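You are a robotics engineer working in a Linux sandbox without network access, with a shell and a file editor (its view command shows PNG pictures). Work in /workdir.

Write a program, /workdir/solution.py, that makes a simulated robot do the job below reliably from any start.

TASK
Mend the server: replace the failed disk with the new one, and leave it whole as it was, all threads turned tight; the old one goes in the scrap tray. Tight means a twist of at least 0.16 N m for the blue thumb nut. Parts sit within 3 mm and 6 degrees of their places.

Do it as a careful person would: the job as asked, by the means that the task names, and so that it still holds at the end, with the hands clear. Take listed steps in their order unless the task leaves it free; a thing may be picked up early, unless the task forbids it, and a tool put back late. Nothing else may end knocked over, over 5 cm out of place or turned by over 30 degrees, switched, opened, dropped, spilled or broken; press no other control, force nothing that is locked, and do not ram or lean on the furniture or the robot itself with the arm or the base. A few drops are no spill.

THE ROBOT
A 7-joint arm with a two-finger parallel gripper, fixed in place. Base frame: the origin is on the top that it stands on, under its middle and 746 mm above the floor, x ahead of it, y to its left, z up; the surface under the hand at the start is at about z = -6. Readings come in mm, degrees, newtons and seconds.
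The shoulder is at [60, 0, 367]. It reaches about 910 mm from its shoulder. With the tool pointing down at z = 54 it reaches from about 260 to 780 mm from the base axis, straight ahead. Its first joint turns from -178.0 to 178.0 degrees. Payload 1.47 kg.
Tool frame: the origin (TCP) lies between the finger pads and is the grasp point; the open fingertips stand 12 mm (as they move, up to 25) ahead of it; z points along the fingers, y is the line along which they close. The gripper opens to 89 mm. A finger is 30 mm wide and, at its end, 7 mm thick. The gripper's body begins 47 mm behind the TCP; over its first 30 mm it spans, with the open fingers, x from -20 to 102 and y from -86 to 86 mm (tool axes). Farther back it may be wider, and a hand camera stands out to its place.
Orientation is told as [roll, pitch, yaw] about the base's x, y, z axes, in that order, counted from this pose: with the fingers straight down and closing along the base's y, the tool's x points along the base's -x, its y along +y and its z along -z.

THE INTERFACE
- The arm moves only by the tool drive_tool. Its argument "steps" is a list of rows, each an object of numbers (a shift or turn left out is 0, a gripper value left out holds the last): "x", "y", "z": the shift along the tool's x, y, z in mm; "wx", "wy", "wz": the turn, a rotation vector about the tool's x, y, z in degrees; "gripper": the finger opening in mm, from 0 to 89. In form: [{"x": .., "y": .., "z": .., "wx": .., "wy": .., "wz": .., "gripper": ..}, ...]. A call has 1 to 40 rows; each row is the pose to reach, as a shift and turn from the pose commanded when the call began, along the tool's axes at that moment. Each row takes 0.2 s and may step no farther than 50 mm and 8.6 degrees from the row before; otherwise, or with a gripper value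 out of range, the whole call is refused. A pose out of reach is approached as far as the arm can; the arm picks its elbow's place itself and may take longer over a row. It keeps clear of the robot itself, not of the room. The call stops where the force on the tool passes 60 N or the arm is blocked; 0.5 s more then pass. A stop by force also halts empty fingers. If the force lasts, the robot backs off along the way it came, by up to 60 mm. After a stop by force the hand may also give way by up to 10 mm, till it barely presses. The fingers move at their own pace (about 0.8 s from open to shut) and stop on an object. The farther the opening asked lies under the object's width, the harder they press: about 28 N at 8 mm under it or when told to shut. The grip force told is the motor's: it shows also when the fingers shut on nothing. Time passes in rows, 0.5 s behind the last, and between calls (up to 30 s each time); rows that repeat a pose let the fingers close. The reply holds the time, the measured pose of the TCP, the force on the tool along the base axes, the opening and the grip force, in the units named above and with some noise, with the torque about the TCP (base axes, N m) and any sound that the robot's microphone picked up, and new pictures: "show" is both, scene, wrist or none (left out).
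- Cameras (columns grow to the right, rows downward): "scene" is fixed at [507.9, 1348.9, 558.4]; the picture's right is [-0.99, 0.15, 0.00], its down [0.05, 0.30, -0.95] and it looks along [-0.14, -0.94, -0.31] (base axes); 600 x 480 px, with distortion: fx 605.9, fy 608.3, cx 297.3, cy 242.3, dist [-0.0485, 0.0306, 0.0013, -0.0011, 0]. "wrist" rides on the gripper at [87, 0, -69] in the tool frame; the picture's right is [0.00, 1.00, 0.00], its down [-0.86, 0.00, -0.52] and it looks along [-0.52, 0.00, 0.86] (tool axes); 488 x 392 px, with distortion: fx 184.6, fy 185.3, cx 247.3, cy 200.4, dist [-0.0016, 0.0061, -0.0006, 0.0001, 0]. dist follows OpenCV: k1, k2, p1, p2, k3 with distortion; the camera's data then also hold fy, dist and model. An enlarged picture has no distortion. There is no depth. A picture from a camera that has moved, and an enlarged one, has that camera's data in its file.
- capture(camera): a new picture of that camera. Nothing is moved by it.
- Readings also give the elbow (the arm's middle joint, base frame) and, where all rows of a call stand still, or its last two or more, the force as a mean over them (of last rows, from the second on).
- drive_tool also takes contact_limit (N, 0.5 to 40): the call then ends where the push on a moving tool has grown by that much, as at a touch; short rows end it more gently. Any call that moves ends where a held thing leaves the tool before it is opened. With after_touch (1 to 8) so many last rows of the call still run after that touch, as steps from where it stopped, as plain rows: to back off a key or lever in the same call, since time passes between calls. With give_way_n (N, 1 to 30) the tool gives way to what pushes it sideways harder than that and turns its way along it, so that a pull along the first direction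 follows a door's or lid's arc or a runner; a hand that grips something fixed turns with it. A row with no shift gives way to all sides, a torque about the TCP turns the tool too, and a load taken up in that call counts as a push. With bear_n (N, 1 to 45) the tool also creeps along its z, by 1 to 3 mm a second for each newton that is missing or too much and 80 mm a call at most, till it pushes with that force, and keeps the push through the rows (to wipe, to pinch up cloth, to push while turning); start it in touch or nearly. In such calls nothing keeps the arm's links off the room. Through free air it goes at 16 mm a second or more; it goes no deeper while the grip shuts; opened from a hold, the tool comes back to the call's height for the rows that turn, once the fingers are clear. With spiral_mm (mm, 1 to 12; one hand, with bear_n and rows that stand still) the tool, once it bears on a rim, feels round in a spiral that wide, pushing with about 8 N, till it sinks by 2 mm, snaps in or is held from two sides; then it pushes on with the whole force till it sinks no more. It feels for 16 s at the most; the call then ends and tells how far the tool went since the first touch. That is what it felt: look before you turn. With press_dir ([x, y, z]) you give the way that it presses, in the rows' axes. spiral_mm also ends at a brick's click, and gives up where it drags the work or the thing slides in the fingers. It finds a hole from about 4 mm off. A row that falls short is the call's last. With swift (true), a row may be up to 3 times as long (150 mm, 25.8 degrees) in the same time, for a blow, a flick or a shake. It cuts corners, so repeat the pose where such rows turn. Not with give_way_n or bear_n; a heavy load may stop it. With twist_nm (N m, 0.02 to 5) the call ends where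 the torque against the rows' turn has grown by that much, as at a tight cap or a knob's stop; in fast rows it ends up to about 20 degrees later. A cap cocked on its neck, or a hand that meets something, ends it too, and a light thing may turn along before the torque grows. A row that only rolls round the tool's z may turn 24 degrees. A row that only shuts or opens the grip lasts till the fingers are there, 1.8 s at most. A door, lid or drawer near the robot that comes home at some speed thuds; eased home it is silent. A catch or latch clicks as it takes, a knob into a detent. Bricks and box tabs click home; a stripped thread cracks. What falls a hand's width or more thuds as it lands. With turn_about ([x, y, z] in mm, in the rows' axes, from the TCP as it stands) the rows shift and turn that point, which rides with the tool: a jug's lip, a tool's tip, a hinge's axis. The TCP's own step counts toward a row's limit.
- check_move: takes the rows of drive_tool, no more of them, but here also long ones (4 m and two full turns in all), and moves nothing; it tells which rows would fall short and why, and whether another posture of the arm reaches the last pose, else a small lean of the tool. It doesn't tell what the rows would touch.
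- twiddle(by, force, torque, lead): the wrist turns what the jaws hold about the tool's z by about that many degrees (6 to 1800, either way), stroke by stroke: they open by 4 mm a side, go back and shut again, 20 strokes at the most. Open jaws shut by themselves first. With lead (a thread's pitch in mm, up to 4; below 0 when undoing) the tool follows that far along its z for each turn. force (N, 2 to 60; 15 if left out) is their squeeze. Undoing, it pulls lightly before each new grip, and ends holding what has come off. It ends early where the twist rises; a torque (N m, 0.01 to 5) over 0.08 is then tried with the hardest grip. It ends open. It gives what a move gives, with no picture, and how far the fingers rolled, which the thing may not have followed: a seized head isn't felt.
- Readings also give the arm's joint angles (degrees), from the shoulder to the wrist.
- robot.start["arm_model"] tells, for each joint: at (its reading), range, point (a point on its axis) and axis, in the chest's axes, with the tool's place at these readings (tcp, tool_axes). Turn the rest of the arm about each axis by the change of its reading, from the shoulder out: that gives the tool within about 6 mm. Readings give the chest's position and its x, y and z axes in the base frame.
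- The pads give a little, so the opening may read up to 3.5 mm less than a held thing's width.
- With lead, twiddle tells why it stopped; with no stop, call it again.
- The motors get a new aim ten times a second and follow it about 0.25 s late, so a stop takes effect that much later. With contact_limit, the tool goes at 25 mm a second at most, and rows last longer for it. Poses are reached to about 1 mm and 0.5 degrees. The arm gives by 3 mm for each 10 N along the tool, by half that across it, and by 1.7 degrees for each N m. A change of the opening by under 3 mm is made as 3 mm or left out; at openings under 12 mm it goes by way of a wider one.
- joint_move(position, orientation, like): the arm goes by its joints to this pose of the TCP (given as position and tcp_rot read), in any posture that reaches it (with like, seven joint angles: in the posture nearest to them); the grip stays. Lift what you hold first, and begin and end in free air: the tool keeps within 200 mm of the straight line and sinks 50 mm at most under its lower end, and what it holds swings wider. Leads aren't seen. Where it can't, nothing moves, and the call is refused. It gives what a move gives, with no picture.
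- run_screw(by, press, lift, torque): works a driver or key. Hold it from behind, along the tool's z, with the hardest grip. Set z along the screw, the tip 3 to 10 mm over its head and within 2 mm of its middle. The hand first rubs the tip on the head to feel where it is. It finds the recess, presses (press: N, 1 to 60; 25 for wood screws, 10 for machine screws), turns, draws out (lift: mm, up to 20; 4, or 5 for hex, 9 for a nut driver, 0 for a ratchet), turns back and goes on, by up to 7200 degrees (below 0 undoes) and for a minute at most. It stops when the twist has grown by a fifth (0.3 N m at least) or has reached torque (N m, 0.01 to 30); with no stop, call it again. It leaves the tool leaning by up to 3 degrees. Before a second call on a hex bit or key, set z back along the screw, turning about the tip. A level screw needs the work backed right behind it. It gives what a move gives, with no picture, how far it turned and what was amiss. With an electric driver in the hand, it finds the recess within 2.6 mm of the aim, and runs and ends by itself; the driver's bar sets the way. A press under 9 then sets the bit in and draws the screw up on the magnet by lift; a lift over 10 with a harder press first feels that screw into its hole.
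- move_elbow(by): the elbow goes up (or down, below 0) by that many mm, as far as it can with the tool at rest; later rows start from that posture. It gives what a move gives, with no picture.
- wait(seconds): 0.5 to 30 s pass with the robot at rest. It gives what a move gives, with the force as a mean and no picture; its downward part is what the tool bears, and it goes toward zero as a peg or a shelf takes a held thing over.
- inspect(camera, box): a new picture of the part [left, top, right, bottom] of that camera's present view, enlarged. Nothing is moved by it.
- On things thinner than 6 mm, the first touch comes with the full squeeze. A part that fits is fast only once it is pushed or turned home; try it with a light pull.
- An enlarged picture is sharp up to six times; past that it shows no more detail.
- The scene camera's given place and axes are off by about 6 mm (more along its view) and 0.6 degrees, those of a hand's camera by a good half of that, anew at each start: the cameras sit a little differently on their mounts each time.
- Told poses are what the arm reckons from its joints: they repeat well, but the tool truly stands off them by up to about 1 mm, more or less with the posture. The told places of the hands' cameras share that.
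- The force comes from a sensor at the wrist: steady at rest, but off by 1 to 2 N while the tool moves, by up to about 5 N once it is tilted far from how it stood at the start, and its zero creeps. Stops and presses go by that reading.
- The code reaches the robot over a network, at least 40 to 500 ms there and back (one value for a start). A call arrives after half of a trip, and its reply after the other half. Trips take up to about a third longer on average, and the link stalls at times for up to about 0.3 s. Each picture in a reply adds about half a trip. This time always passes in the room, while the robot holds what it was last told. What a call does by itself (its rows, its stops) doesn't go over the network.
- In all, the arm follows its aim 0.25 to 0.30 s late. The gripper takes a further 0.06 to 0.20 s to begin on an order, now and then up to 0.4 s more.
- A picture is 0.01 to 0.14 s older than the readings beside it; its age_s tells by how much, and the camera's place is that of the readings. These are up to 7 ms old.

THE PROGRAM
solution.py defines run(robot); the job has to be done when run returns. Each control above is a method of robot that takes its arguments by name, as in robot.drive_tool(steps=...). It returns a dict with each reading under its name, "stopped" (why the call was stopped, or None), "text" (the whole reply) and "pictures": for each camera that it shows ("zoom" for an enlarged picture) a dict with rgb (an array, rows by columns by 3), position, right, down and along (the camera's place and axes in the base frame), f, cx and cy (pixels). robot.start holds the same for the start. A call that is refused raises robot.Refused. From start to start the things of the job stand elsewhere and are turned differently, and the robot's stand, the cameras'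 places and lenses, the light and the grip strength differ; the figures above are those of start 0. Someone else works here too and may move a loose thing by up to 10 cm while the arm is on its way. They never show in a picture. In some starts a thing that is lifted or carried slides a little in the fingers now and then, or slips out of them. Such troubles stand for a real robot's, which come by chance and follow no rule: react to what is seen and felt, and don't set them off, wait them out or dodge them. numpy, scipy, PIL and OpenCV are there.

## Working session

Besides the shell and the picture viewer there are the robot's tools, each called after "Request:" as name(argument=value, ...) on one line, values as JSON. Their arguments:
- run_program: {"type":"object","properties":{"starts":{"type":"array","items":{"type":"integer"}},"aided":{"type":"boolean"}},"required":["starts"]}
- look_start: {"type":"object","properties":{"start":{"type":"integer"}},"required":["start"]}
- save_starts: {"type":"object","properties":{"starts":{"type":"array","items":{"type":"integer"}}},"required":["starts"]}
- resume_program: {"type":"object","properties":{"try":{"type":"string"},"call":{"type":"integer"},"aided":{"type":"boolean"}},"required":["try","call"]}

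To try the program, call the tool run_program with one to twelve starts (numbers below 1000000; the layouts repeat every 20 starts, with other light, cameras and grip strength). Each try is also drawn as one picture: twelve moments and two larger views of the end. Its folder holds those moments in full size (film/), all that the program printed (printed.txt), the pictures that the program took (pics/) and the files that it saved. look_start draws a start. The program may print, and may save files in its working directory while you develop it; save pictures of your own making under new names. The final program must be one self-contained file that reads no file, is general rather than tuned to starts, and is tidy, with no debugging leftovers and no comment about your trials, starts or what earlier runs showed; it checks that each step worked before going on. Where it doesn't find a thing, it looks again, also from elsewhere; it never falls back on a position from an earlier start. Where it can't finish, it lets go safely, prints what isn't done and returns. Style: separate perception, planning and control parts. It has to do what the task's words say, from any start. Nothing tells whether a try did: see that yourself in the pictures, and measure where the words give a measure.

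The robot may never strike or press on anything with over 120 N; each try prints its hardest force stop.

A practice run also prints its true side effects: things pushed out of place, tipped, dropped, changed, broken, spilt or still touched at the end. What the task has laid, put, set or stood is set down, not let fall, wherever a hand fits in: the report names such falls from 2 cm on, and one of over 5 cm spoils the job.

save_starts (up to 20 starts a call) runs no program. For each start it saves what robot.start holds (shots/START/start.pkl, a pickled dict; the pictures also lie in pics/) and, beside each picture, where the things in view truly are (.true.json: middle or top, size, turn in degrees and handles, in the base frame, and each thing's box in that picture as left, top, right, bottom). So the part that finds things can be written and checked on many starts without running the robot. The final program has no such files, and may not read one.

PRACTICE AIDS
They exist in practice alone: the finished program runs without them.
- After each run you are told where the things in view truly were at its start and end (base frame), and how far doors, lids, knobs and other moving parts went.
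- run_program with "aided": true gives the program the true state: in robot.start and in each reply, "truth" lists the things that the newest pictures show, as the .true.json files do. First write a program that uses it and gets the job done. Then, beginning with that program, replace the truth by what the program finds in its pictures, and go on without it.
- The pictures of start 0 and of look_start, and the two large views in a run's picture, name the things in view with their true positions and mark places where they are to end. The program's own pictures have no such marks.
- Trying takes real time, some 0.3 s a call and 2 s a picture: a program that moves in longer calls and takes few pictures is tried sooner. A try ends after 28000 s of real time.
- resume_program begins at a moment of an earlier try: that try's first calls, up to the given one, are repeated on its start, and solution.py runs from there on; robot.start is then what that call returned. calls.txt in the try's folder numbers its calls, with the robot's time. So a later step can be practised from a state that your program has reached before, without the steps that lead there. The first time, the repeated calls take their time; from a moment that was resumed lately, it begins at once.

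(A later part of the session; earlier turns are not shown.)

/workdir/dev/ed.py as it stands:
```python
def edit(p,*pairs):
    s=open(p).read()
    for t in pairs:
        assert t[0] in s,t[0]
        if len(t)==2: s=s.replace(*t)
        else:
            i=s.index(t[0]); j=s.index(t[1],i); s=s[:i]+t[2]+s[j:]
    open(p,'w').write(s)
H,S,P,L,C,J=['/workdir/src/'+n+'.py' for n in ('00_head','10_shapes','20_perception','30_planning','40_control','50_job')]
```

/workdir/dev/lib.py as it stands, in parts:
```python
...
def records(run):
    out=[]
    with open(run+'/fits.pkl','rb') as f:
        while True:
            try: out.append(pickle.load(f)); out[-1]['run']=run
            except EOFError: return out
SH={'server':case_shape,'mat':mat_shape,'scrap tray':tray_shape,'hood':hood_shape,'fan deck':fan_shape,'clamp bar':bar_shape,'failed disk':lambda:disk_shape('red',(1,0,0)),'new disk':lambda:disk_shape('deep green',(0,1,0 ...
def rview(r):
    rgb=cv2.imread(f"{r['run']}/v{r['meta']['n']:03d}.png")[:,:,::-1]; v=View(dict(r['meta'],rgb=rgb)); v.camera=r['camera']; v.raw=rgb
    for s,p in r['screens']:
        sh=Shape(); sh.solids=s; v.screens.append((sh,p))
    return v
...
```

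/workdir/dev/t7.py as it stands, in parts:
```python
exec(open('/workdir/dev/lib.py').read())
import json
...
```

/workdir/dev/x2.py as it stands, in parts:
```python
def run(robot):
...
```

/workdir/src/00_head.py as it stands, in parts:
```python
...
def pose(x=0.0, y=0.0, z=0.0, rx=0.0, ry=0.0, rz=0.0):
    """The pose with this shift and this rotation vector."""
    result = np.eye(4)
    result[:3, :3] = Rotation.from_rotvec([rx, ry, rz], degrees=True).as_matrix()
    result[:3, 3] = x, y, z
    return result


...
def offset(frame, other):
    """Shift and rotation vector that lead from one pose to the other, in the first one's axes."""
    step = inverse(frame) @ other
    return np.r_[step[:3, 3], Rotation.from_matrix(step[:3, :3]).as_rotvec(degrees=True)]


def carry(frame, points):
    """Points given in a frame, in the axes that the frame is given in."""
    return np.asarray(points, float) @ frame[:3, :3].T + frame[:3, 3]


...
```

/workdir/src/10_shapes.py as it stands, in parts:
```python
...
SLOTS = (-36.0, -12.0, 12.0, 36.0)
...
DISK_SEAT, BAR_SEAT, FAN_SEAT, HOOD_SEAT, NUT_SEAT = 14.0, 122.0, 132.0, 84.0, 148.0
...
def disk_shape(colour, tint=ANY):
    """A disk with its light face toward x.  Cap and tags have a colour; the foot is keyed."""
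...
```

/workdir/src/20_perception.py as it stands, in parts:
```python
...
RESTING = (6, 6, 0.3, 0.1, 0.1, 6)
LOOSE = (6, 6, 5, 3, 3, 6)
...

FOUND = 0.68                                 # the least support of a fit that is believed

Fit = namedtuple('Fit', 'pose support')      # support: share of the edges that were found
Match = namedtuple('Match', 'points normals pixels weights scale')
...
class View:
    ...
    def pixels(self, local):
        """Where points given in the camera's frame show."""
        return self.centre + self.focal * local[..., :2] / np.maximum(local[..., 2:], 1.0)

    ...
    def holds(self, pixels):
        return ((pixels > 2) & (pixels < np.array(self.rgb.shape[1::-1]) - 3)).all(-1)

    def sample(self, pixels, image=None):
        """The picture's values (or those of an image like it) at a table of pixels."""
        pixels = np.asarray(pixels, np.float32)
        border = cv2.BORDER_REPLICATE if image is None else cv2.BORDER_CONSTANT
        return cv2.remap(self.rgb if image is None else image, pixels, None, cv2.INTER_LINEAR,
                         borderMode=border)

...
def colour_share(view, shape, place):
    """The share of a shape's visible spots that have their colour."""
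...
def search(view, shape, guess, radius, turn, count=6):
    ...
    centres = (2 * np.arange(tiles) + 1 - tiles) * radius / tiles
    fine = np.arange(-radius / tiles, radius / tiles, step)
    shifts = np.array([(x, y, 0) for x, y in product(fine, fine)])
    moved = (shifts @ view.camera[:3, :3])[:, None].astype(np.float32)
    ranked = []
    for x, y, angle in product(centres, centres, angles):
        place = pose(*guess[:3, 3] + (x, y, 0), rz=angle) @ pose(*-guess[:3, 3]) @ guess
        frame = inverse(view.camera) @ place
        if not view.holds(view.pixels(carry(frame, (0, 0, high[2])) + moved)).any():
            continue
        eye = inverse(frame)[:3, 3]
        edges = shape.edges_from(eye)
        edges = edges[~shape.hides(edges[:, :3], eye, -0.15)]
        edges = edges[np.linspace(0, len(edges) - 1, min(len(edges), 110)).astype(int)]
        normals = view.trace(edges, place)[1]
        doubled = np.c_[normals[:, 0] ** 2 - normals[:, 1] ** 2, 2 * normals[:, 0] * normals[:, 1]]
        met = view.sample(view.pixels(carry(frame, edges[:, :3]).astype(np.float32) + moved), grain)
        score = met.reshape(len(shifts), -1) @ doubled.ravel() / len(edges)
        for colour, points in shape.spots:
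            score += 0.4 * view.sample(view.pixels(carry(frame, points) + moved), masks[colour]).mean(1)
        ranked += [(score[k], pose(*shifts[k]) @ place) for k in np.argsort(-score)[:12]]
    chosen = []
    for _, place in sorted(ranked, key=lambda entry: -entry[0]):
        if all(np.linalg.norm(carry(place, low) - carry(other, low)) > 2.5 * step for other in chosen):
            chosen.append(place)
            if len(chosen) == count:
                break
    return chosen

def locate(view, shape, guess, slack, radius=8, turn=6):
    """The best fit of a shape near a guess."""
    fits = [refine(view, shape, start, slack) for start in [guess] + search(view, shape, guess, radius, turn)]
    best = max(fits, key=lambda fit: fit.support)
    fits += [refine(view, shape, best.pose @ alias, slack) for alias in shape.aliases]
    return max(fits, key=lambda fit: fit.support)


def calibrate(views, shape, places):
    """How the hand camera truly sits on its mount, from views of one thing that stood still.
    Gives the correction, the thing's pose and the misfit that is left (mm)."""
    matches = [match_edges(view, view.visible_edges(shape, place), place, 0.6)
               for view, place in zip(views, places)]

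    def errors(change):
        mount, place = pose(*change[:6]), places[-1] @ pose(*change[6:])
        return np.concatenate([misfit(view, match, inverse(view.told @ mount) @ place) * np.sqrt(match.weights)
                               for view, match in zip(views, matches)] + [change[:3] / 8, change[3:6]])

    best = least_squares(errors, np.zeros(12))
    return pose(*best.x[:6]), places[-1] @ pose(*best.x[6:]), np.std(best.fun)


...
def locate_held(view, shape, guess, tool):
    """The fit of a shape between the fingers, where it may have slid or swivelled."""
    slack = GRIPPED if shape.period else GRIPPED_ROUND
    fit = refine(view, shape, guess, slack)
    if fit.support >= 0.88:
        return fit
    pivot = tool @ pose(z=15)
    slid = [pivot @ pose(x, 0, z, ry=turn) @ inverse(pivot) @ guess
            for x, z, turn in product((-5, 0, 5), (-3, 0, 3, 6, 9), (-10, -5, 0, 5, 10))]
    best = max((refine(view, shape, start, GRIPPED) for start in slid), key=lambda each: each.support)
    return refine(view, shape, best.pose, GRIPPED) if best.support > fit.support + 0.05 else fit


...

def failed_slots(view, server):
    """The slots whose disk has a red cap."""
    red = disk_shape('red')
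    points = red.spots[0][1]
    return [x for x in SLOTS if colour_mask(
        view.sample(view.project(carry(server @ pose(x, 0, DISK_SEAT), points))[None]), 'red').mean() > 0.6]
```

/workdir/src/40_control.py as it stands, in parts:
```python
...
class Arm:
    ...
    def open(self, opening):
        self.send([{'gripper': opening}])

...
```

```bash
cd /workdir && for s in 3 4 8; do echo "== $s"; cut -c1-700 runs/019_start$s/x.txt; echo; cat runs/019_start$s/printed.txt | tail -3; done
```

```text
== 3

nut 0 z 0.19 0:0.00 
 loosen -6:-0.06 -12:-0.04 -17:-0.00 -24:-0.02 -30:-0.03 -35:0.00 -42:0.00 -48:-0.02 -54:-0.04 -60:-0.03 -66:-0.03 -72:-0.03 -78:-0.03 -84:-0.02 
 twist 0.25 3 -84:0.00 -84:0.00 36:0.03 36:0.00 36:0.03 63:-0.12S back 63:0.00 63:0.09 -24:0.02 
 twist 0.25 1.5 -24:0.00 -24:0.03 36:0.13 60:-0.11S back 60:0.00 60:-0.02 -22:0.01 
 twist 0.3 3 -22:0.00 -22:0.00 60:-0.19S back 60:0.00 60:0.01 -23:-0.00 
 twist 0.25 6 -23:0.01 -23:0.00 55:-0.11S back 54:0.00 54:0.02 -23:0.01 
 twist 0.25 12 -23:0.00 -23:0.02 60:-0.20S back 59:0.00 59:-0.01 -23:-0.01 
 strip -23:0.00 -23:0.02 -15:0.01 -7:0.03 1:0.02 9:-0.02 17:0.04 25:0.07 33:0.12 41:0.10 49:0.21 57:0.24 65:0.32 72:0.29 
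 72:0.00 72:-0.08 74:0.36 81:0.40 89:0.44 96:0.41 100:0.40 101:0.30 101:0.26 101:0.18 101:0.04 101:0.37 102:0.34 102:0.28 
 103:0.00 103:-0.04 103:0.30 103:0.26 103:0.16 103:0.02 104:0.43 104:0.33 105:0.14 105:0.25 105:0.13 105:-0.01 105:0.44 106:0.32 
 106:0.00 106:-0.02 107:0.34 107:0.26 107:0.18 107:0.09 107:0.26 108:0.42 109:0.37 109:0.21 109:0.20 109:0.07 109:0.30 110:0.38 
 
nut 1 z 0.28 0:0.00 
 loosen -6:0.00 -12:-0.01 -18:0.00 -24:0.00 -30:-0.01 -36:0.00 -42:0.01 -48:0.00 -54:0.01 -60:0.00 -66:0.00 -72:-0.01 -78:0.01 -84:-0.01 -84:0.01 -84:-0.00 
 twiddle 0.2 time_s: 292.5 | position: [542.5, -183.1, 191.4] | tcp_rot: [1.8, -0.3, 99.0] | force: [0.3, 0.0, 0.5] | mean force: [0.31, 0.04, 0.56] | torque: [0.0, 0.04, 0.0] | grip_width: 0.0 | finger_force: 21.4 | joint angles: [2.1, 21.6, -24.2, 114.5, 10.9, 47.9, 52.8] | elbow: [212.9, -16.1, 621.8] | chest position: [0.0, -0.2, 367.0] | chest axes: [[1.0, 0.0, 0.0], [0.0, 1.0, 0.0], [0.0, 0.0, 1.0]] | fingers rolled: 111.0 | stro 62:-0.00S 62:0.00 62:0.03 
 loosen 61:-0.22 55:-0.11 50:-0.19 44:-0.14 37:-0.09 32:-0.03 25:-0.04 20:-0.02 13:-0.01 8:-0.02 1:-0.01 -5:-0.02 -11:-0.02 -17:-0.01 -17:0.01 -17:-0.01 
 twiddle 0.25 time_s: 332.1 | position: [546.9, -183.8, 179.1] | tcp_rot: [-0.3, 0.4, 82.5] | force: [3.0, -0.1, 0.4] | mean force: [2.2, -0.04, 0.2] | torque: [0.0, 0.02, 0.02] | grip_width: 36.0 | finger_force: 0.0 | joint angles: [2.9, 22.6, -24.8, 116.0, 13.0, 43.7, 67.8] | elbow: [218.0, -14.1, 619.0] | chest position: [0.0, -0.2, 367.0] | chest axes: [[1.0, 0.0, 0.0], [0.0, 1.0, 0.0], [0.0, 0.0, 1.0]] | fingers rolled: 85.0 | stro 70:0.02S 

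== 4

nut 0 z 0.07 0:0.01 
 loosen -6:-0.03 -12:-0.04 -18:-0.03 -24:-0.03 -30:-0.05 -36:0.01 -42:-0.01 -48:-0.03 -54:-0.04 -60:-0.03 -66:-0.02 -72:-0.03 -78:-0.03 -84:-0.04 
 twist 0.25 3 -84:0.00 -84:0.00 22:-0.19S back 22:0.01 22:0.04 -69:-0.03 
 twist 0.25 1.5 -69:-0.00 -69:-0.00 -9:0.07 26:-0.12S back 26:0.01 26:0.07 -65:-0.01 
 twist 0.3 3 -65:0.00 -65:-0.01 29:-0.05S back 28:0.01 28:0.01 -62:0.01 
 twist 0.25 6 -62:0.02 -62:-0.02 23:-0.21S back 22:0.01 22:0.02 -68:-0.02 
 twist 0.25 12 -68:0.02 -68:0.04 26:-0.12S back 26:0.01 26:-0.01 -65:-0.03 
 strip -65:0.01 -65:0.01 -57:0.03 -49:0.04 -42:0.05 -33:0.06 -26:0.07 -18:0.03 -10:0.08 -2:0.10 6:0.16 14:0.20 22:0.22 30:0.24 
 30:-0.00 30:0.00 30:0.34 38:0.36 46:0.42 54:0.52 61:0.54 68:0.53 75:0.62 82:0.53 83:0.52 84:0.41 84:0.42 85:0.31 
 85:0.01 85:0.02 85:0.29 85:0.15 86:0.61 87:0.51 87:0.45 88:0.35 88:0.30 88:0.11 89:0.58 90:0.51 90:0.41 91:0.39 
 91:0.01 91:0.03 91:0.33 91:0.22 91:0.40 92:0.57 93:0.51 93:0.42 94:0.36 94:0.28 94:0.35 95:0.52 95:0.47 96:0.42 
 
nut 1 z 0.13 0:-0.00 
 loosen -6:-0.02 -12:-0.01 -18:-0.00 -24:-0.02 -29:-0.02 -36:-0.01 -42:-0.01 -48:-0.02 -54:-0.02 -59:-0.02 -65:-0.02 -71:0.00 -77:-0.01 -83:-0.01 -83:0.01 -83:-0.00 
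 twiddle 0.2 time_s: 273.4 | position: [427.3, -349.8, 190.4] | tcp_rot: [0.7, -0.9, 47.3] | force: [0.2, -0.3, -0.3] | mean force: [0.12, -0.19, -0.31] | torque: [0.06, 0.02, 0.0] | grip_width: 0.0 | finger_force: 23.0 | joint angles: [-12.3, 21.3, -33.4, 117.4, 17.2, 46.6, 76.7] | elbow: [198.1, -60.0, 623.8] | chest position: [0.1, -0.0, 367.1] | chest axes: [[1.0, 0.0, 0.0], [0.0, 1.0, 0.0], [0.0, 0.0, 1.0]] | fingers rolled: 132 50:-0.00S 50:0.00 50:0.02 
 loosen 45:-0.11 39:-0.12 32:-0.06 27:-0.03 20:-0.02 14:0.02 8:0.01 2:-0.00 -3:0.01 -10:0.01 -15:-0.01 -21:-0.02 -27:-0.01 -33:-0.02 -33:0.01 -33:0.02 
 twiddle 0.25 time_s: 308.1 | position: [432.6, -354.0, 178.7] | tcp_rot: [-0.2, -0.2, 27.9] | force: [1.3, -2.2, -1.2] | mean force: [1.19, -1.42, -0.95] | torque: [-0.06, -0.09, 0.01] | grip_width: 37.2 | finger_force: 0.2 | joint angles: [-9.4, 24.1, -36.1, 117.1, 20.2, 44.6, 94.4] | elbow: [211.1, -56.0, 617.1] | chest position: [0.1, -0.0, 367.1] | chest axes: [[1.0, 0.0, 0.0], [0.0, 1.0, 0.0], [0.0, 0.0, 1.0]] | fingers rolled:  72:0.01S 

== 8

nut 0 z 0.13 0:-0.00 
 loosen -6:-0.06 -12:-0.06 -17:-0.04 -24:-0.06 -30:-0.04 -35:0.00 -42:-0.05 -47:-0.04 -54:-0.03 -60:-0.04 -65:-0.04 -72:-0.03 -78:-0.03 -84:-0.03 
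 twist 0.25 3 -84:-0.00 -84:0.01 26:-0.11S back 26:-0.00 26:-0.13 -64:-0.03 
 twist 0.25 1.5 -65:0.00 -65:-0.02 -5:0.03 28:-0.17S back 28:0.00 28:-0.09 -62:-0.01 
 twist 0.3 3 -62:0.01 -62:-0.01 32:-0.16S back 32:-0.00 32:-0.02 -58:-0.04 
 twist 0.25 6 -58:-0.01 -58:0.00 24:-0.16S back 24:0.00 24:-0.05 -66:-0.01 
 twist 0.25 12 -66:-0.01 -66:-0.00 28:-0.18S back 28:-0.01 28:-0.06 -63:-0.04 
 strip -63:0.00 -63:0.00 -55:0.04 -47:0.02 -40:0.03 -32:0.01 -24:0.03 -16:0.01 -9:0.06 -1:0.07 7:0.08 15:0.13 23:0.14 31:0.19 
 31:-0.00 31:-0.02 31:0.24 39:0.35 47:0.34 55:0.49 62:0.42 69:0.53 77:0.60 84:0.64 90:0.68 91:0.47 92:0.42 92:0.34 
 92:-0.00 92:0.02 92:0.38 93:0.26 93:0.25 93:0.54 94:0.46 95:0.40 95:0.35 95:0.26 95:0.28 96:0.51 97:0.44 97:0.36 
 97:-0.00 97:0.07 98:0.40 98:0.34 98:0.19 98:0.46 99:0.48 100:0.43 101:0.33 101:0.33 101:0.22 101:0.45 102:0.50 103:0.42 
 
nut 1 z 0.11 0:0.00 
 loosen -6:-0.01 -13:-0.02 -19:-0.03 -24:-0.02 -31:-0.03 -37:-0.01 -43:-0.02 -49:0.01 -55:0.01 -61:-0.02 -66:-0.02 -73:-0.03 -78:-0.02 -85:-0.03 -85:-0.00 -85:-0.03 
 twiddle 0.2 time_s: 260.6 | position: [468.7, -325.9, 177.3] | tcp_rot: [-0.2, -0.5, -13.2] | force: [-0.1, 0.2, -0.2] | mean force: [-0.13, 0.12, -0.14] | torque: [-0.03, -0.01, -0.01] | grip_width: 36.8 | finger_force: 0.0 | joint angles: [-2.0, 26.7, -39.1, 115.2, 23.4, 45.4, 138.5] | elbow: [227.0, -39.0, 611.3] | chest position: [0.1, -0.1, 367.0] | chest axes: [[1.0, 0.0, 0.0], [0.0, 1.0, 0.0], [0.0, 0.0, 1.0]] | fingers rolle 43:-0.01S 43:-0.00 43:-0.06 
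 loosen 37:-0.16 31:-0.10 25:-0.05 19:-0.05 13:-0.01 7:-0.02 1:-0.00 -5:-0.02 -11:-0.03 -17:-0.02 -23:-0.02 -29:-0.02 -35:-0.02 -41:-0.03 -41:-0.00 -41:-0.02 
 twiddle 0.25 time_s: 295.6 | position: [465.8, -326.3, 176.4] | tcp_rot: [-0.4, -0.3, 23.8] | force: [1.5, -2.4, -1.0] | mean force: [1.34, -1.32, -1.4] | torque: [-0.06, -0.04, 0.0] | grip_width: 37.3 | finger_force: 0.0 | joint angles: [-7.4, 24.8, -33.3, 115.8, 19.4, 44.3, 103.9] | elbow: [217.9, -50.1, 615.0] | chest position: [0.1, -0.1, 367.0] | chest axes: [[1.0, 0.0, 0.0], [0.0, 1.0, 0.0], [0.0, 0.0, 1.0]] | fingers rolled: 8 55:0.00S 
```

```bash
cd /workdir; grep -n 'jams' runs/017_start0/log.txt | head; n=$(grep -n 'jams' runs/017_start0/log.txt | head -1 | cut -d: -f1); sed -n "$((n-32)),$((n+3))p" runs/017_start0/log.txt | cut -c1-210
```

```text
420:  545.3  !! lower_into Trouble('the clamp bar jams 25 mm short of its seat')
421:  545.3  !! put_back Trouble('the clamp bar jams 25 mm short of its seat')
  510.7     locate v057 clamp bar sup 0.90 at [-153.5 -105.5    0.7   -0.2    0.1] d [0.07 0.1  0.38 0.   0.03 0.03] 0.1s
  512.9     send 5 {'z': 143.8}  -> [-152.7 -105.9   69.8    0.1    0.4] F [0.2, 0.2, -0.4] Tz -0.01 g 35.6 j7 -24.9  
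  512.9  > sight clamp bar
  512.9     locate v058 clamp bar sup 0.99 at [-154.  -106.     0.6   -0.2    0.1] d [-0.51 -0.48 -0.09  0.   -0.04 -0.01] 0.1s
  514.7     send 3 {'x': -0.5, 'y': 0.5, 'z': 27.1}  -> [-153.4 -107.3   42.9    0.1    0.3] F [0.2, 0.2, 0.2] Tz -0.01 g 35.6 j7 -22.2  
  515.6     send 1 {'x': -0.4, 'y': -0.9}  -> [-153.7 -105.4   42.3   -0.4    0.1] F [0.1, 0.3, -0.1] Tz -0.01 g 35.6 j7 -22.2  
  516.6     send 1 {'y': 0.4}  -> [-154.8 -106.    42.5   -0.5    0.4] F [0.2, -0.7, -0.3] Tz -0.03 g 35.6 j7 -21.7  
  517.5     send 1 {'x': 0.6}  -> [-153.7 -105.7   42.3    0.1    0.1] F [0.2, -0.2, 0.0] Tz -0.02 g 35.6 j7 -22.7  
  518.5     send 1 {}  -> [-153.8 -106.1   42.4   -0.5    0.4] F [0.2, 0.2, -0.3] Tz -0.02 g 35.6 j7 -21.7  
  520.4     send 6 {'z': 16.2} {'contact_limit': 5} -> [-153.8 -106.9   27.2   -0.4    0.4] F [-0.1, 0.0, 0.1] Tz -0.01 g 35.6 j7 -20.9  
  520.4  > grasp clamp bar
  521.8     send 1 {'gripper': 12.0}  -> [-153.7 -107.    27.4   -0.4    0.4] F [-0.1, 0.1, 0.7] Tz -0.01 g 24.1 j7 -20.8  
  521.8  > lift
  523.3     send 4 {'z': -10.0} {'contact_limit': 10} -> [-153.8 -106.6   36.8   -0.4    0.4] F [0.1, 0.2, -0.3] Tz -0.02 g 24.1 j7 -21.3  
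  525.5     send 7 {'z': -30.8} {'contact_limit': 10} -> [-153.5 -106.7   67.7   -0.4    0.4] F [0.2, 0.3, -0.4] Tz -0.01 g 24.1 j7 -24.2  
  525.5  > check_hold
  525.5     locate_held v059 clamp bar sup 0.92 at [-153.9 -106.7   40.3   -0.4    0.1] d [ 0.09 -1.1  -0.04  0.15  0.   -0.22] 0.0s
  525.5  > lower_into
  528.7     send 7 {'z': -149.1}  -> [-153.1 -105.6  216.    -0.4    0.3] F [-0.1, 0.2, -0.4] Tz -0.01 g 24.1 j7 -38.1  
  531.6     send 10 {'x': 153.2, 'y': -106.6, 'z': 13.3, 'wx': -0.3, 'wz': -0.3}  -> [  0.7  -0.3 202.    0.1   0.5] F [0.3, 0.3, -0.3] Tz -0.01 g 24.1 j7 -7.5  
  531.6  > check_hold
  531.6     locate_held v060 clamp bar sup 0.92 at [  0.2  -1.  174.7   0.    0.3] d [-0.03  0.03 -0.    0.06  0.05 -0.  ] 0.0s
  533.0     send 1 {'z': 8.0}  -> [  0.5  -0.4 194.6   0.    0.4] F [0.0, 0.3, -0.4] Tz -0.02 g 24.1 j7 -6.9  
  533.9     send 1 {'z': 3.8} {'contact_limit': 6} -> [  0.3  -0.5 190.    0.    0.5] F [0.0, 0.0, -0.1] Tz -0.01 g 24.1 j7 -6.5  
  534.9     send 1 {'y': -0.5, 'z': -0.6}  -> [  0.6  -0.4 191.    0.1   0.8] F [0.1, 0.3, -0.3] Tz -0.02 g 24.1 j7 -6.0  
  535.8     send 1 {'y': -0.4}  -> [  0.2   0.7 191.    0.    0.8] F [0.2, 0.2, -0.1] Tz -0.02 g 24.1 j7 -6.0  
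  536.7     send 1 {'y': 0.4}  -> [  0.1   0.4 191.    0.    0.1] F [0.1, -0.1, -0.2] Tz -0.02 g 24.1 j7 -7.1  
  537.6     send 1 {'wx': -0.3}  -> [  0.5  -0.6 190.9   0.    0.5] F [0.1, 0.2, -0.3] Tz -0.02 g 24.1 j7 -6.6  
  540.6     send 11 {'z': 12.0} {'contact_limit': 4} -> [  0.5  -0.5 177.9   0.    0.5] F [-0.3, 0.1, -0.1] Tz -0.03 g 24.1 j7 -5.4  
  542.1     send 6 {'z': 24.0} {'contact_limit': 8} -> [  0.4  -0.6 173.8   0.    0.5] F [-0.3, 0.4, 0.4] Tz -0.01 g 24.1 j7 -4.7 stopped in row 4: the force on the tool changed by as much as was aske 
  543.6     send 20 {'z': 29.9} {'contact_limit': 5} -> [  0.5  -0.5 173.7   0.    0.6] F [0.1, 0.2, 1.1] Tz -0.02 g 24.1 j7 -4.7 stopped in row 4: the force on the tool changed by as much as was aske 
  545.3     send 20 {'z': 29.8} {'contact_limit': 10} -> [  0.4  -0.4 173.5   0.    0.9] F [-0.1, 0.2, 1.9] Tz -0.03 g 24.1 j7 -4.3 stopped in row 5: the force on the tool changed by as much as was aske 
  545.3  !! lower_into Trouble('the clamp bar jams 25 mm short of its seat')
  545.3  !! put_back Trouble('the clamp bar jams 25 mm short of its seat')
  545.3  > free_hand
  548.5     send 6 {'z': -30.0} {'contact_limit': 10} -> [ -0.4   0.  203.4   0.1   0.5] F [0.2, 0.0, -0.5] Tz -0.02 g 24.1 j7 -7.4  
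```

```bash
cd /workdir && for s in 0 4 8; do awk '/> lower_into/{on=1} /> let_go|!!/{if(on)print "--"; on=0} on&&/contact_limit/' runs/017_start$s/log.txt | sed -e 's/stopped in row.*/STOP/' -e "s/{'contact_limit'//" -e 's/Tz.*j7 [-0-9.]*//' -e 's/send [0-9]* {[^}]*}//' | cut -c1-100 | head -22; done
```

```text
  481.6      : 6} -> [-11.   -0.2 200.5  -0.    0.5] F [-0.2, 0.1, -1.0]   
  485.2      : 4} -> [-11.6  -0.  188.5  -0.1   0.3] F [-0.5, -0.2, -1.0]   
  488.8      : 8} -> [-11.5   0.2 133.9  -0.    0.2] F [0.2, 0.1, -1.0]   
  490.9      : 5} -> [-11.5   0.  127.   -0.    0.2] F [0.1, 0.0, 0.1]  STOP
--
  533.9      : 6} -> [  0.3  -0.5 190.    0.    0.5] F [0.0, 0.0, -0.1]   
  540.6      : 4} -> [  0.5  -0.5 177.9   0.    0.5] F [-0.3, 0.1, -0.1]   
  542.1      : 8} -> [  0.4  -0.6 173.8   0.    0.5] F [-0.3, 0.4, 0.4]  STOP
  543.6      : 5} -> [  0.5  -0.5 173.7   0.    0.6] F [0.1, 0.2, 1.1]  STOP
  545.3      : 10} -> [  0.4  -0.4 173.5   0.    0.9] F [-0.1, 0.2, 1.9]  STOP
--
  592.4      : 6} -> [ -0.8   0.3 189.9  -0.4   0.7] F [0.2, 0.2, -0.5]   
  598.9      : 4} -> [ -0.3  -0.2 177.7  -0.1   0.4] F [0.0, 0.2, -0.3]   
  600.9      : 8} -> [ -0.3   0.1 154.2  -0.1   0.4] F [-0.2, 0.0, -0.8]   
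  603.1      : 5} -> [  0.3  -0.1 148.2  -0.1   0.4] F [-0.4, -0.1, 0.6]  STOP
--
  631.1      : 6} -> [ -0.5  -0.4 189.3  -0.    0.3] F [0.2, 0.2, -0.7]   
  636.8      : 4} -> [ -0.5   0.2 177.5   0.2   0.3] F [0.3, 0.2, -0.5]   
  638.4      : 8} -> [ -0.2   0.3 163.2   0.3   0.2] F [0.0, 0.3, -0.6]   
  640.5      : 5} -> [ -0.    0.  157.1   0.2   0.3] F [0.1, 0.4, 0.2]  STOP
--
  672.5      : 6} -> [ -0.2  -0.2 192.2   0.2   0.1] F [0.1, 0.2, -2.3]   
  446.1      : 6} -> [ 12.4   0.  195.    0.3   0.3] F [0.1, 0.3, -1.8]   
  450.4      : 4} -> [ 12.2  -0.4 183.4  -0.1   0. ] F [-0.9, 2.0, -1.9]   
  453.8      : 8} -> [ 12.7  -0.4 127.8  -0.2   0.1] F [-1.3, 2.0, -1.4]   
  455.7      : 5} -> [ 12.5   0.1 122.1  -0.2   0.3] F [-0.6, 0.9, 0.1]  STOP
--
  494.2      : 6} -> [  1.7   0.5 189.   -0.2   0.2] F [-0.2, 0.1, -1.0]   
  498.5      : 4} -> [  0.7   0.3 176.3  -0.2   0.1] F [0.3, 0.2, -0.6]   
  499.8      : 8} -> [  0.2   0.5 172.8  -0.2   0.1] F [-0.1, 0.1, 0.2]  STOP
  501.1      : 5} -> [  1.2   0.8 172.5  -0.2   0.1] F [-0.3, 0.2, -0.1]  STOP
  505.9      : 10} -> [  0.5   0.4 147.4  -0.2   0. ] F [0.0, 0.1, 0.2]  STOP
--
  531.8      : 6} -> [ -0.8   0.2 188.7   0.    0.5] F [0.1, 0.0, -1.1]   
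  535.3      : 4} -> [ -0.5   0.6 177.   -0.1   0.5] F [-0.2, 0.2, -1.4]   
  536.6      : 8} -> [  0.5   0.4 173.7  -0.1   0.2] F [-0.3, 0.3, -1.0]  STOP
  540.2      : 5} -> [ -0.2   0.4 157.   -0.1   0.2] F [-0.2, 0.0, 0.5]  STOP
--
  571.9      : 6} -> [ -0.7   0.8 190.9   0.3   0.2] F [0.1, 0.1, -2.7]   
  578.0      : 4} -> [ -0.8   0.2 179.2   0.3   0.2] F [0.0, 0.3, -2.3]   
  579.9      : 5} -> [ -0.2   0.5 175.3   0.3   0.2] F [-0.1, 0.2, -2.2]  STOP
  581.5      : 10} -> [  0.    0.5 175.2   0.3   0.3] F [0.2, 0.3, -0.7]  STOP
--
  609.0      : 6} -> [ 56.2  -1.  189.4  -0.1   0.9] F [0.0, 0.3, -0.6]   
  452.2      : 6} -> [ 12.1   0.4 196.6  -0.2   0.4] F [-0.2, 0.4, -1.9]   
  456.8      : 4} -> [ 11.8   0.2 184.   -0.2   0.3] F [-0.2, 0.1, -1.7]   
  460.2      : 8} -> [ 11.9  -0.1 129.2  -0.2   0.3] F [-0.3, -0.2, -1.6]   
  462.6      : 5} -> [ 12.   -0.2 122.2  -0.2   0.3] F [-0.5, 0.2, 0.1]  STOP
--
  497.5      : 6} -> [  0.7   0.3 190.2  -0.2   0.2] F [-0.1, 0.1, -0.7]   
  503.8      : 4} -> [ -0.6   0.1 178.4  -0.2   0.2] F [-0.2, 0.2, -0.7]   
  505.9      : 8} -> [ -0.5   0.  154.5  -0.2   0.2] F [-0.1, 0.2, -0.9]   
  508.1      : 5} -> [ -0.6   0.4 148.4  -0.2   0.2] F [-0.3, 0.2, 0.5]  STOP
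--
  537.8      : 6} -> [ -0.4  -1.4 190.3  -0.1   0.8] F [0.1, 0.1, -0.7]   
  544.2      : 4} -> [ -0.1  -0.5 177.5  -0.1   0.8] F [0.0, 0.0, -0.7]   
  545.6      : 8} -> [  0.   -0.6 163.   -0.1   0.8] F [-0.1, 0.0, -0.8]   
  547.8      : 5} -> [  0.5  -0.5 157.1  -0.1   0.7] F [-0.2, 0.3, 0.3]  STOP
--
  580.2      : 6} -> [ -0.4   0.4 191.2  -0.1   0.6] F [-0.4, 0.1, -2.1]   
  585.7      : 4} -> [ -0.6  -0.2 179.   -0.1   0.3] F [-0.3, 0.2, -2.1]   
  587.7      : 5} -> [  0.1   0.3 174.7  -0.1   0.2] F [-0.2, 0.0, -0.3]  STOP
--
  615.9      : 6} -> [ 57.7  -0.4 190.4  -0.2   0.8] F [-0.1, 0.3, -0.3]   
  621.9      : 4} -> [ 58.5  -0.3 185.2   0.3   0.8] F [-0.4, -0.1, -0.7]  STOP
  622.9      : 8} -> [ 58.3  -0.2 191.9   0.3   0.9] F [-0.1, 0.2, -0.6]   
```

```bash
cd /workdir; python3 - <<'E'
exec(open('dev/ed.py').read())
edit(P,
("FOUND = 0.68                                 # the least support of a fit that is believed\n",
 "FOUND = 0.68                                 # the least support of a fit that is believed\nPLAIN = 0.88                                 # the support that leaves no doubt\n"),
("""        if not view.holds(view.pixels(carry(frame, (0, 0, high[2])) + moved)).any():
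            continue
""","""        tint = sum(view.sample(view.pixels(carry(frame, points) + moved), masks[colour]).mean(1)
                   for colour, points in shape.spots) / max(len(shape.spots), 1)
        if tiles > 1 and shape.spots and tint.max() < 0.2:
            continue
"""),
("""        score = met.reshape(len(shifts), -1) @ doubled.ravel() / len(edges)
        for colour, points in shape.spots:
            score += 0.4 * view.sample(view.pixels(carry(frame, points) + moved), masks[colour]).mean(1)
""","""        score = met.reshape(len(shifts), -1) @ doubled.ravel() / len(edges) + 0.4 * tint
"""),
("def calibrate(views", '''def locate_lying(view, shape, guess, radius=8, turn=6):
    """The fit of a shape that lies as its guess does, unless it shows clearly better askew."""
    fit = locate(view, shape, guess, RESTING, radius, turn)
    if fit.support >= PLAIN:
        return fit
    askew = locate(view, shape, fit.pose, LOOSE)
    return askew if askew.support > fit.support + 0.1 else fit


def calibrate(views'''),
("    if fit.support >= 0.88:\n        return fit\n    pivot","    if fit.support >= PLAIN:\n        return fit\n    pivot"),
)
s=open(P).read(); i=s.index("def failed_slots")
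open(P,'w').write(s[:i]+'''def failed_slots(view, server):
    """The slots whose disk has a red cap."""
    shares = [colour_share(view, disk_shape('red'), server @ pose(x, 0, DISK_SEAT)) for x in SLOTS]
    return [x for x, share in zip(SLOTS, shares) if share > max(0.3, 0.6 * max(shares))]


''')
E
cat > dev/t8.py <<'E'
exec(open('/workdir/dev/lib.py').read())
from multiprocessing import Pool
def f(run):
    out=[]
    for r in records(run):
        if r['fn']!='locate' or r['args'][1]!=RESTING: continue
        v=rview(r); sh=SH[r['name']](); t=time.time()
        a=locate(v,sh,*r['args'],**r['kw']); t=time.time()-t
        b=locate_lying(v,sh,r['args'][0],*r['args'][2:],**r['kw']) if r['args'][2]<100 else a
        if a.support<0.8 or abs(a.support-r['support'])>.08 or b.support!=a.support or t>3 or np.linalg.norm(offset(r['pose'],a.pose)[:3])>1:
            out.append(f"{run[5:]} v{r['meta']['n']} {r['name']} old {r['support']:.2f} new {a.support:.2f} lying {b.support:.2f} {offset(r['pose'],b.pose)} {t:.1f}s")
        if r['name']=='server': out.append(f"   {run[5:]} v{r['meta']['n']} red "+str([round(colour_share(v,disk_shape('red'),a.pose@pose(x,0,14)),2) for x in SLOTS]).replace('np.float64',''))
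    return out
with Pool(6) as p:
    for o in p.map(f,sorted(glob.glob('runs/'+sys.argv[1]+'*'))): print('\n'.join(l for l in o if '(0.0), (0.0), (0.0), (0.0)' not in l))
E
nproc; OMP_NUM_THREADS=1 python3 dev/t8.py 017
```

```text
2
017_start0 v8 scrap tray old 0.72 new 0.72 lying 0.72 [ 0. -0. -0.  0. -0. -0.] 9.6s
017_start0 v8 new disk old 0.56 new 0.88 lying 0.88 [ 7.6  -4.81 -1.69 -0.2  -0.15 -0.37] 2.8s
   017_start0 v27 red [(0.0), (1.0), (0.0), (0.0)]
   017_start0 v33 red [(0.0), (1.0), (0.0), (0.0)]
   017_start0 v39 red [(0.17), (1.0), (0.0), (0.0)]
   017_start0 v42 red [(0.25), (1.0), (0.0), (0.0)]
017_start3 v8 scrap tray old 0.82 new 0.82 lying 0.82 [-0.  0.  0. -0.  0.  0.] 8.8s
017_start3 v8 new disk old 0.70 new 0.63 lying 0.63 [  3.56  -0.82   2.12   0.75   0.19 179.26] 2.5s
   017_start3 v27 red [(0.0), (1.0), (0.0), (0.0)]
   017_start3 v33 red [(0.0), (1.0), (0.0), (0.0)]
   017_start3 v39 red [(0.0), (1.0), (0.0), (0.0)]
   017_start3 v42 red [(0.0), (1.0), (0.0), (0.0)]
017_start4 v8 scrap tray old 0.64 new 0.64 lying 0.64 [ 0. -0. -0. -0.  0.  0.] 10.0s
   017_start4 v27 red [(0.0), (0.0), (1.0), (0.0)]
   017_start4 v33 red [(0.0), (0.0), (1.0), (0.0)]
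   017_start4 v39 red [(0.0), (0.0), (1.0), (0.0)]
   017_start4 v42 red [(0.0), (0.0), (1.0), (0.0)]
017_start6 v8 mat old 1.00 new 1.00 lying 1.00 [0. 0. 0. 0. 0. 0.] 3.3s
017_start6 v8 scrap tray old 0.71 new 0.71 lying 0.71 [ 0. -0. -0.  0. -0. -0.] 5.3s
   017_start6 v27 red [(0.0), (1.0), (0.0), (0.0)]
   017_start6 v33 red [(0.0), (1.0), (0.0), (0.0)]
   017_start6 v39 red [(0.0), (1.0), (0.0), (0.0)]
   017_start6 v42 red [(0.0), (1.0), (0.0), (0.0)]
017_start7 v8 mat old 1.00 new 1.00 lying 1.00 [ 0.  0.  0.  0.  0. -0.] 3.2s
017_start7 v8 scrap tray old 0.74 new 0.74 lying 0.74 [ 0. -0.  0.  0. -0. -0.] 8.7s
017_start7 v8 new disk old 0.47 new 0.83 lying 0.83 [ 8.76  1.28 -1.28  0.2  -0.26 -0.22] 1.1s
017_start7 v9 new disk old 0.30 new 0.82 lying 0.82 [  -6.44   -1.26   -1.06   -0.5    -0.25 -169.09] 1.3s
017_start7 v10 new disk old 0.24 new 0.80 lying 0.80 [ 0.01  0.   -0.    0.   -0.   -0.01] 1.5s
017_start7 v11 new disk old 0.56 new 0.82 lying 0.82 [-0.   -0.01  0.01 -0.01 -0.    0.03] 1.5s
017_start8 v8 scrap tray old 0.69 new 0.69 lying 0.69 [ 0. -0.  0.  0. -0. -0.] 5.6s
   017_start8 v27 red [(0.0), (0.0), (1.0), (0.0)]
   017_start8 v33 red [(0.0), (0.0), (1.0), (0.0)]
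   017_start8 v39 red [(0.0), (0.0), (1.0), (0.0)]
   017_start8 v42 red [(0.0), (0.0), (1.0), (0.0)]
```

```bash
cd /workdir && cat > dev/t9.py <<'E'
exec(open('/workdir/dev/lib.py').read())
for run in sorted(glob.glob('runs/'+sys.argv[1]+'*')):
    o=[]
    for r in records(run):
        if r['fn']!='locate_held': continue
        v=rview(r); sh=SH[r['name']](); a=locate_held(v,sh,*r['args'])
        o.append(f"v{r['meta']['n']}:{r['name'][:3]} {r['support']:.2f}>{a.support:.2f}" if a.support<.85 or r['support']<.7 else '')
    print(run[5:],*[x for x in o if x])
E
python3 dev/t9.py 017
```

```text
017_start0
017_start3 v46:fai 0.48>0.84 v48:fai 0.46>0.84 v50:fai 0.47>0.79 v52:fai 0.46>0.81 v54:fai 0.46>0.85
017_start4 v19:sec 0.59>0.69 v53:new 0.78>0.85 v87:fir 0.67>0.76 v88:fir 0.68>0.78 v89:fir 0.74>0.84 v90:fir 0.74>0.84
017_start6 v46:fai 0.46>0.89 v48:fai 0.45>0.92 v50:fai 0.46>0.92 v52:fai 0.45>0.92 v54:fai 0.45>0.92
017_start7
017_start8
```

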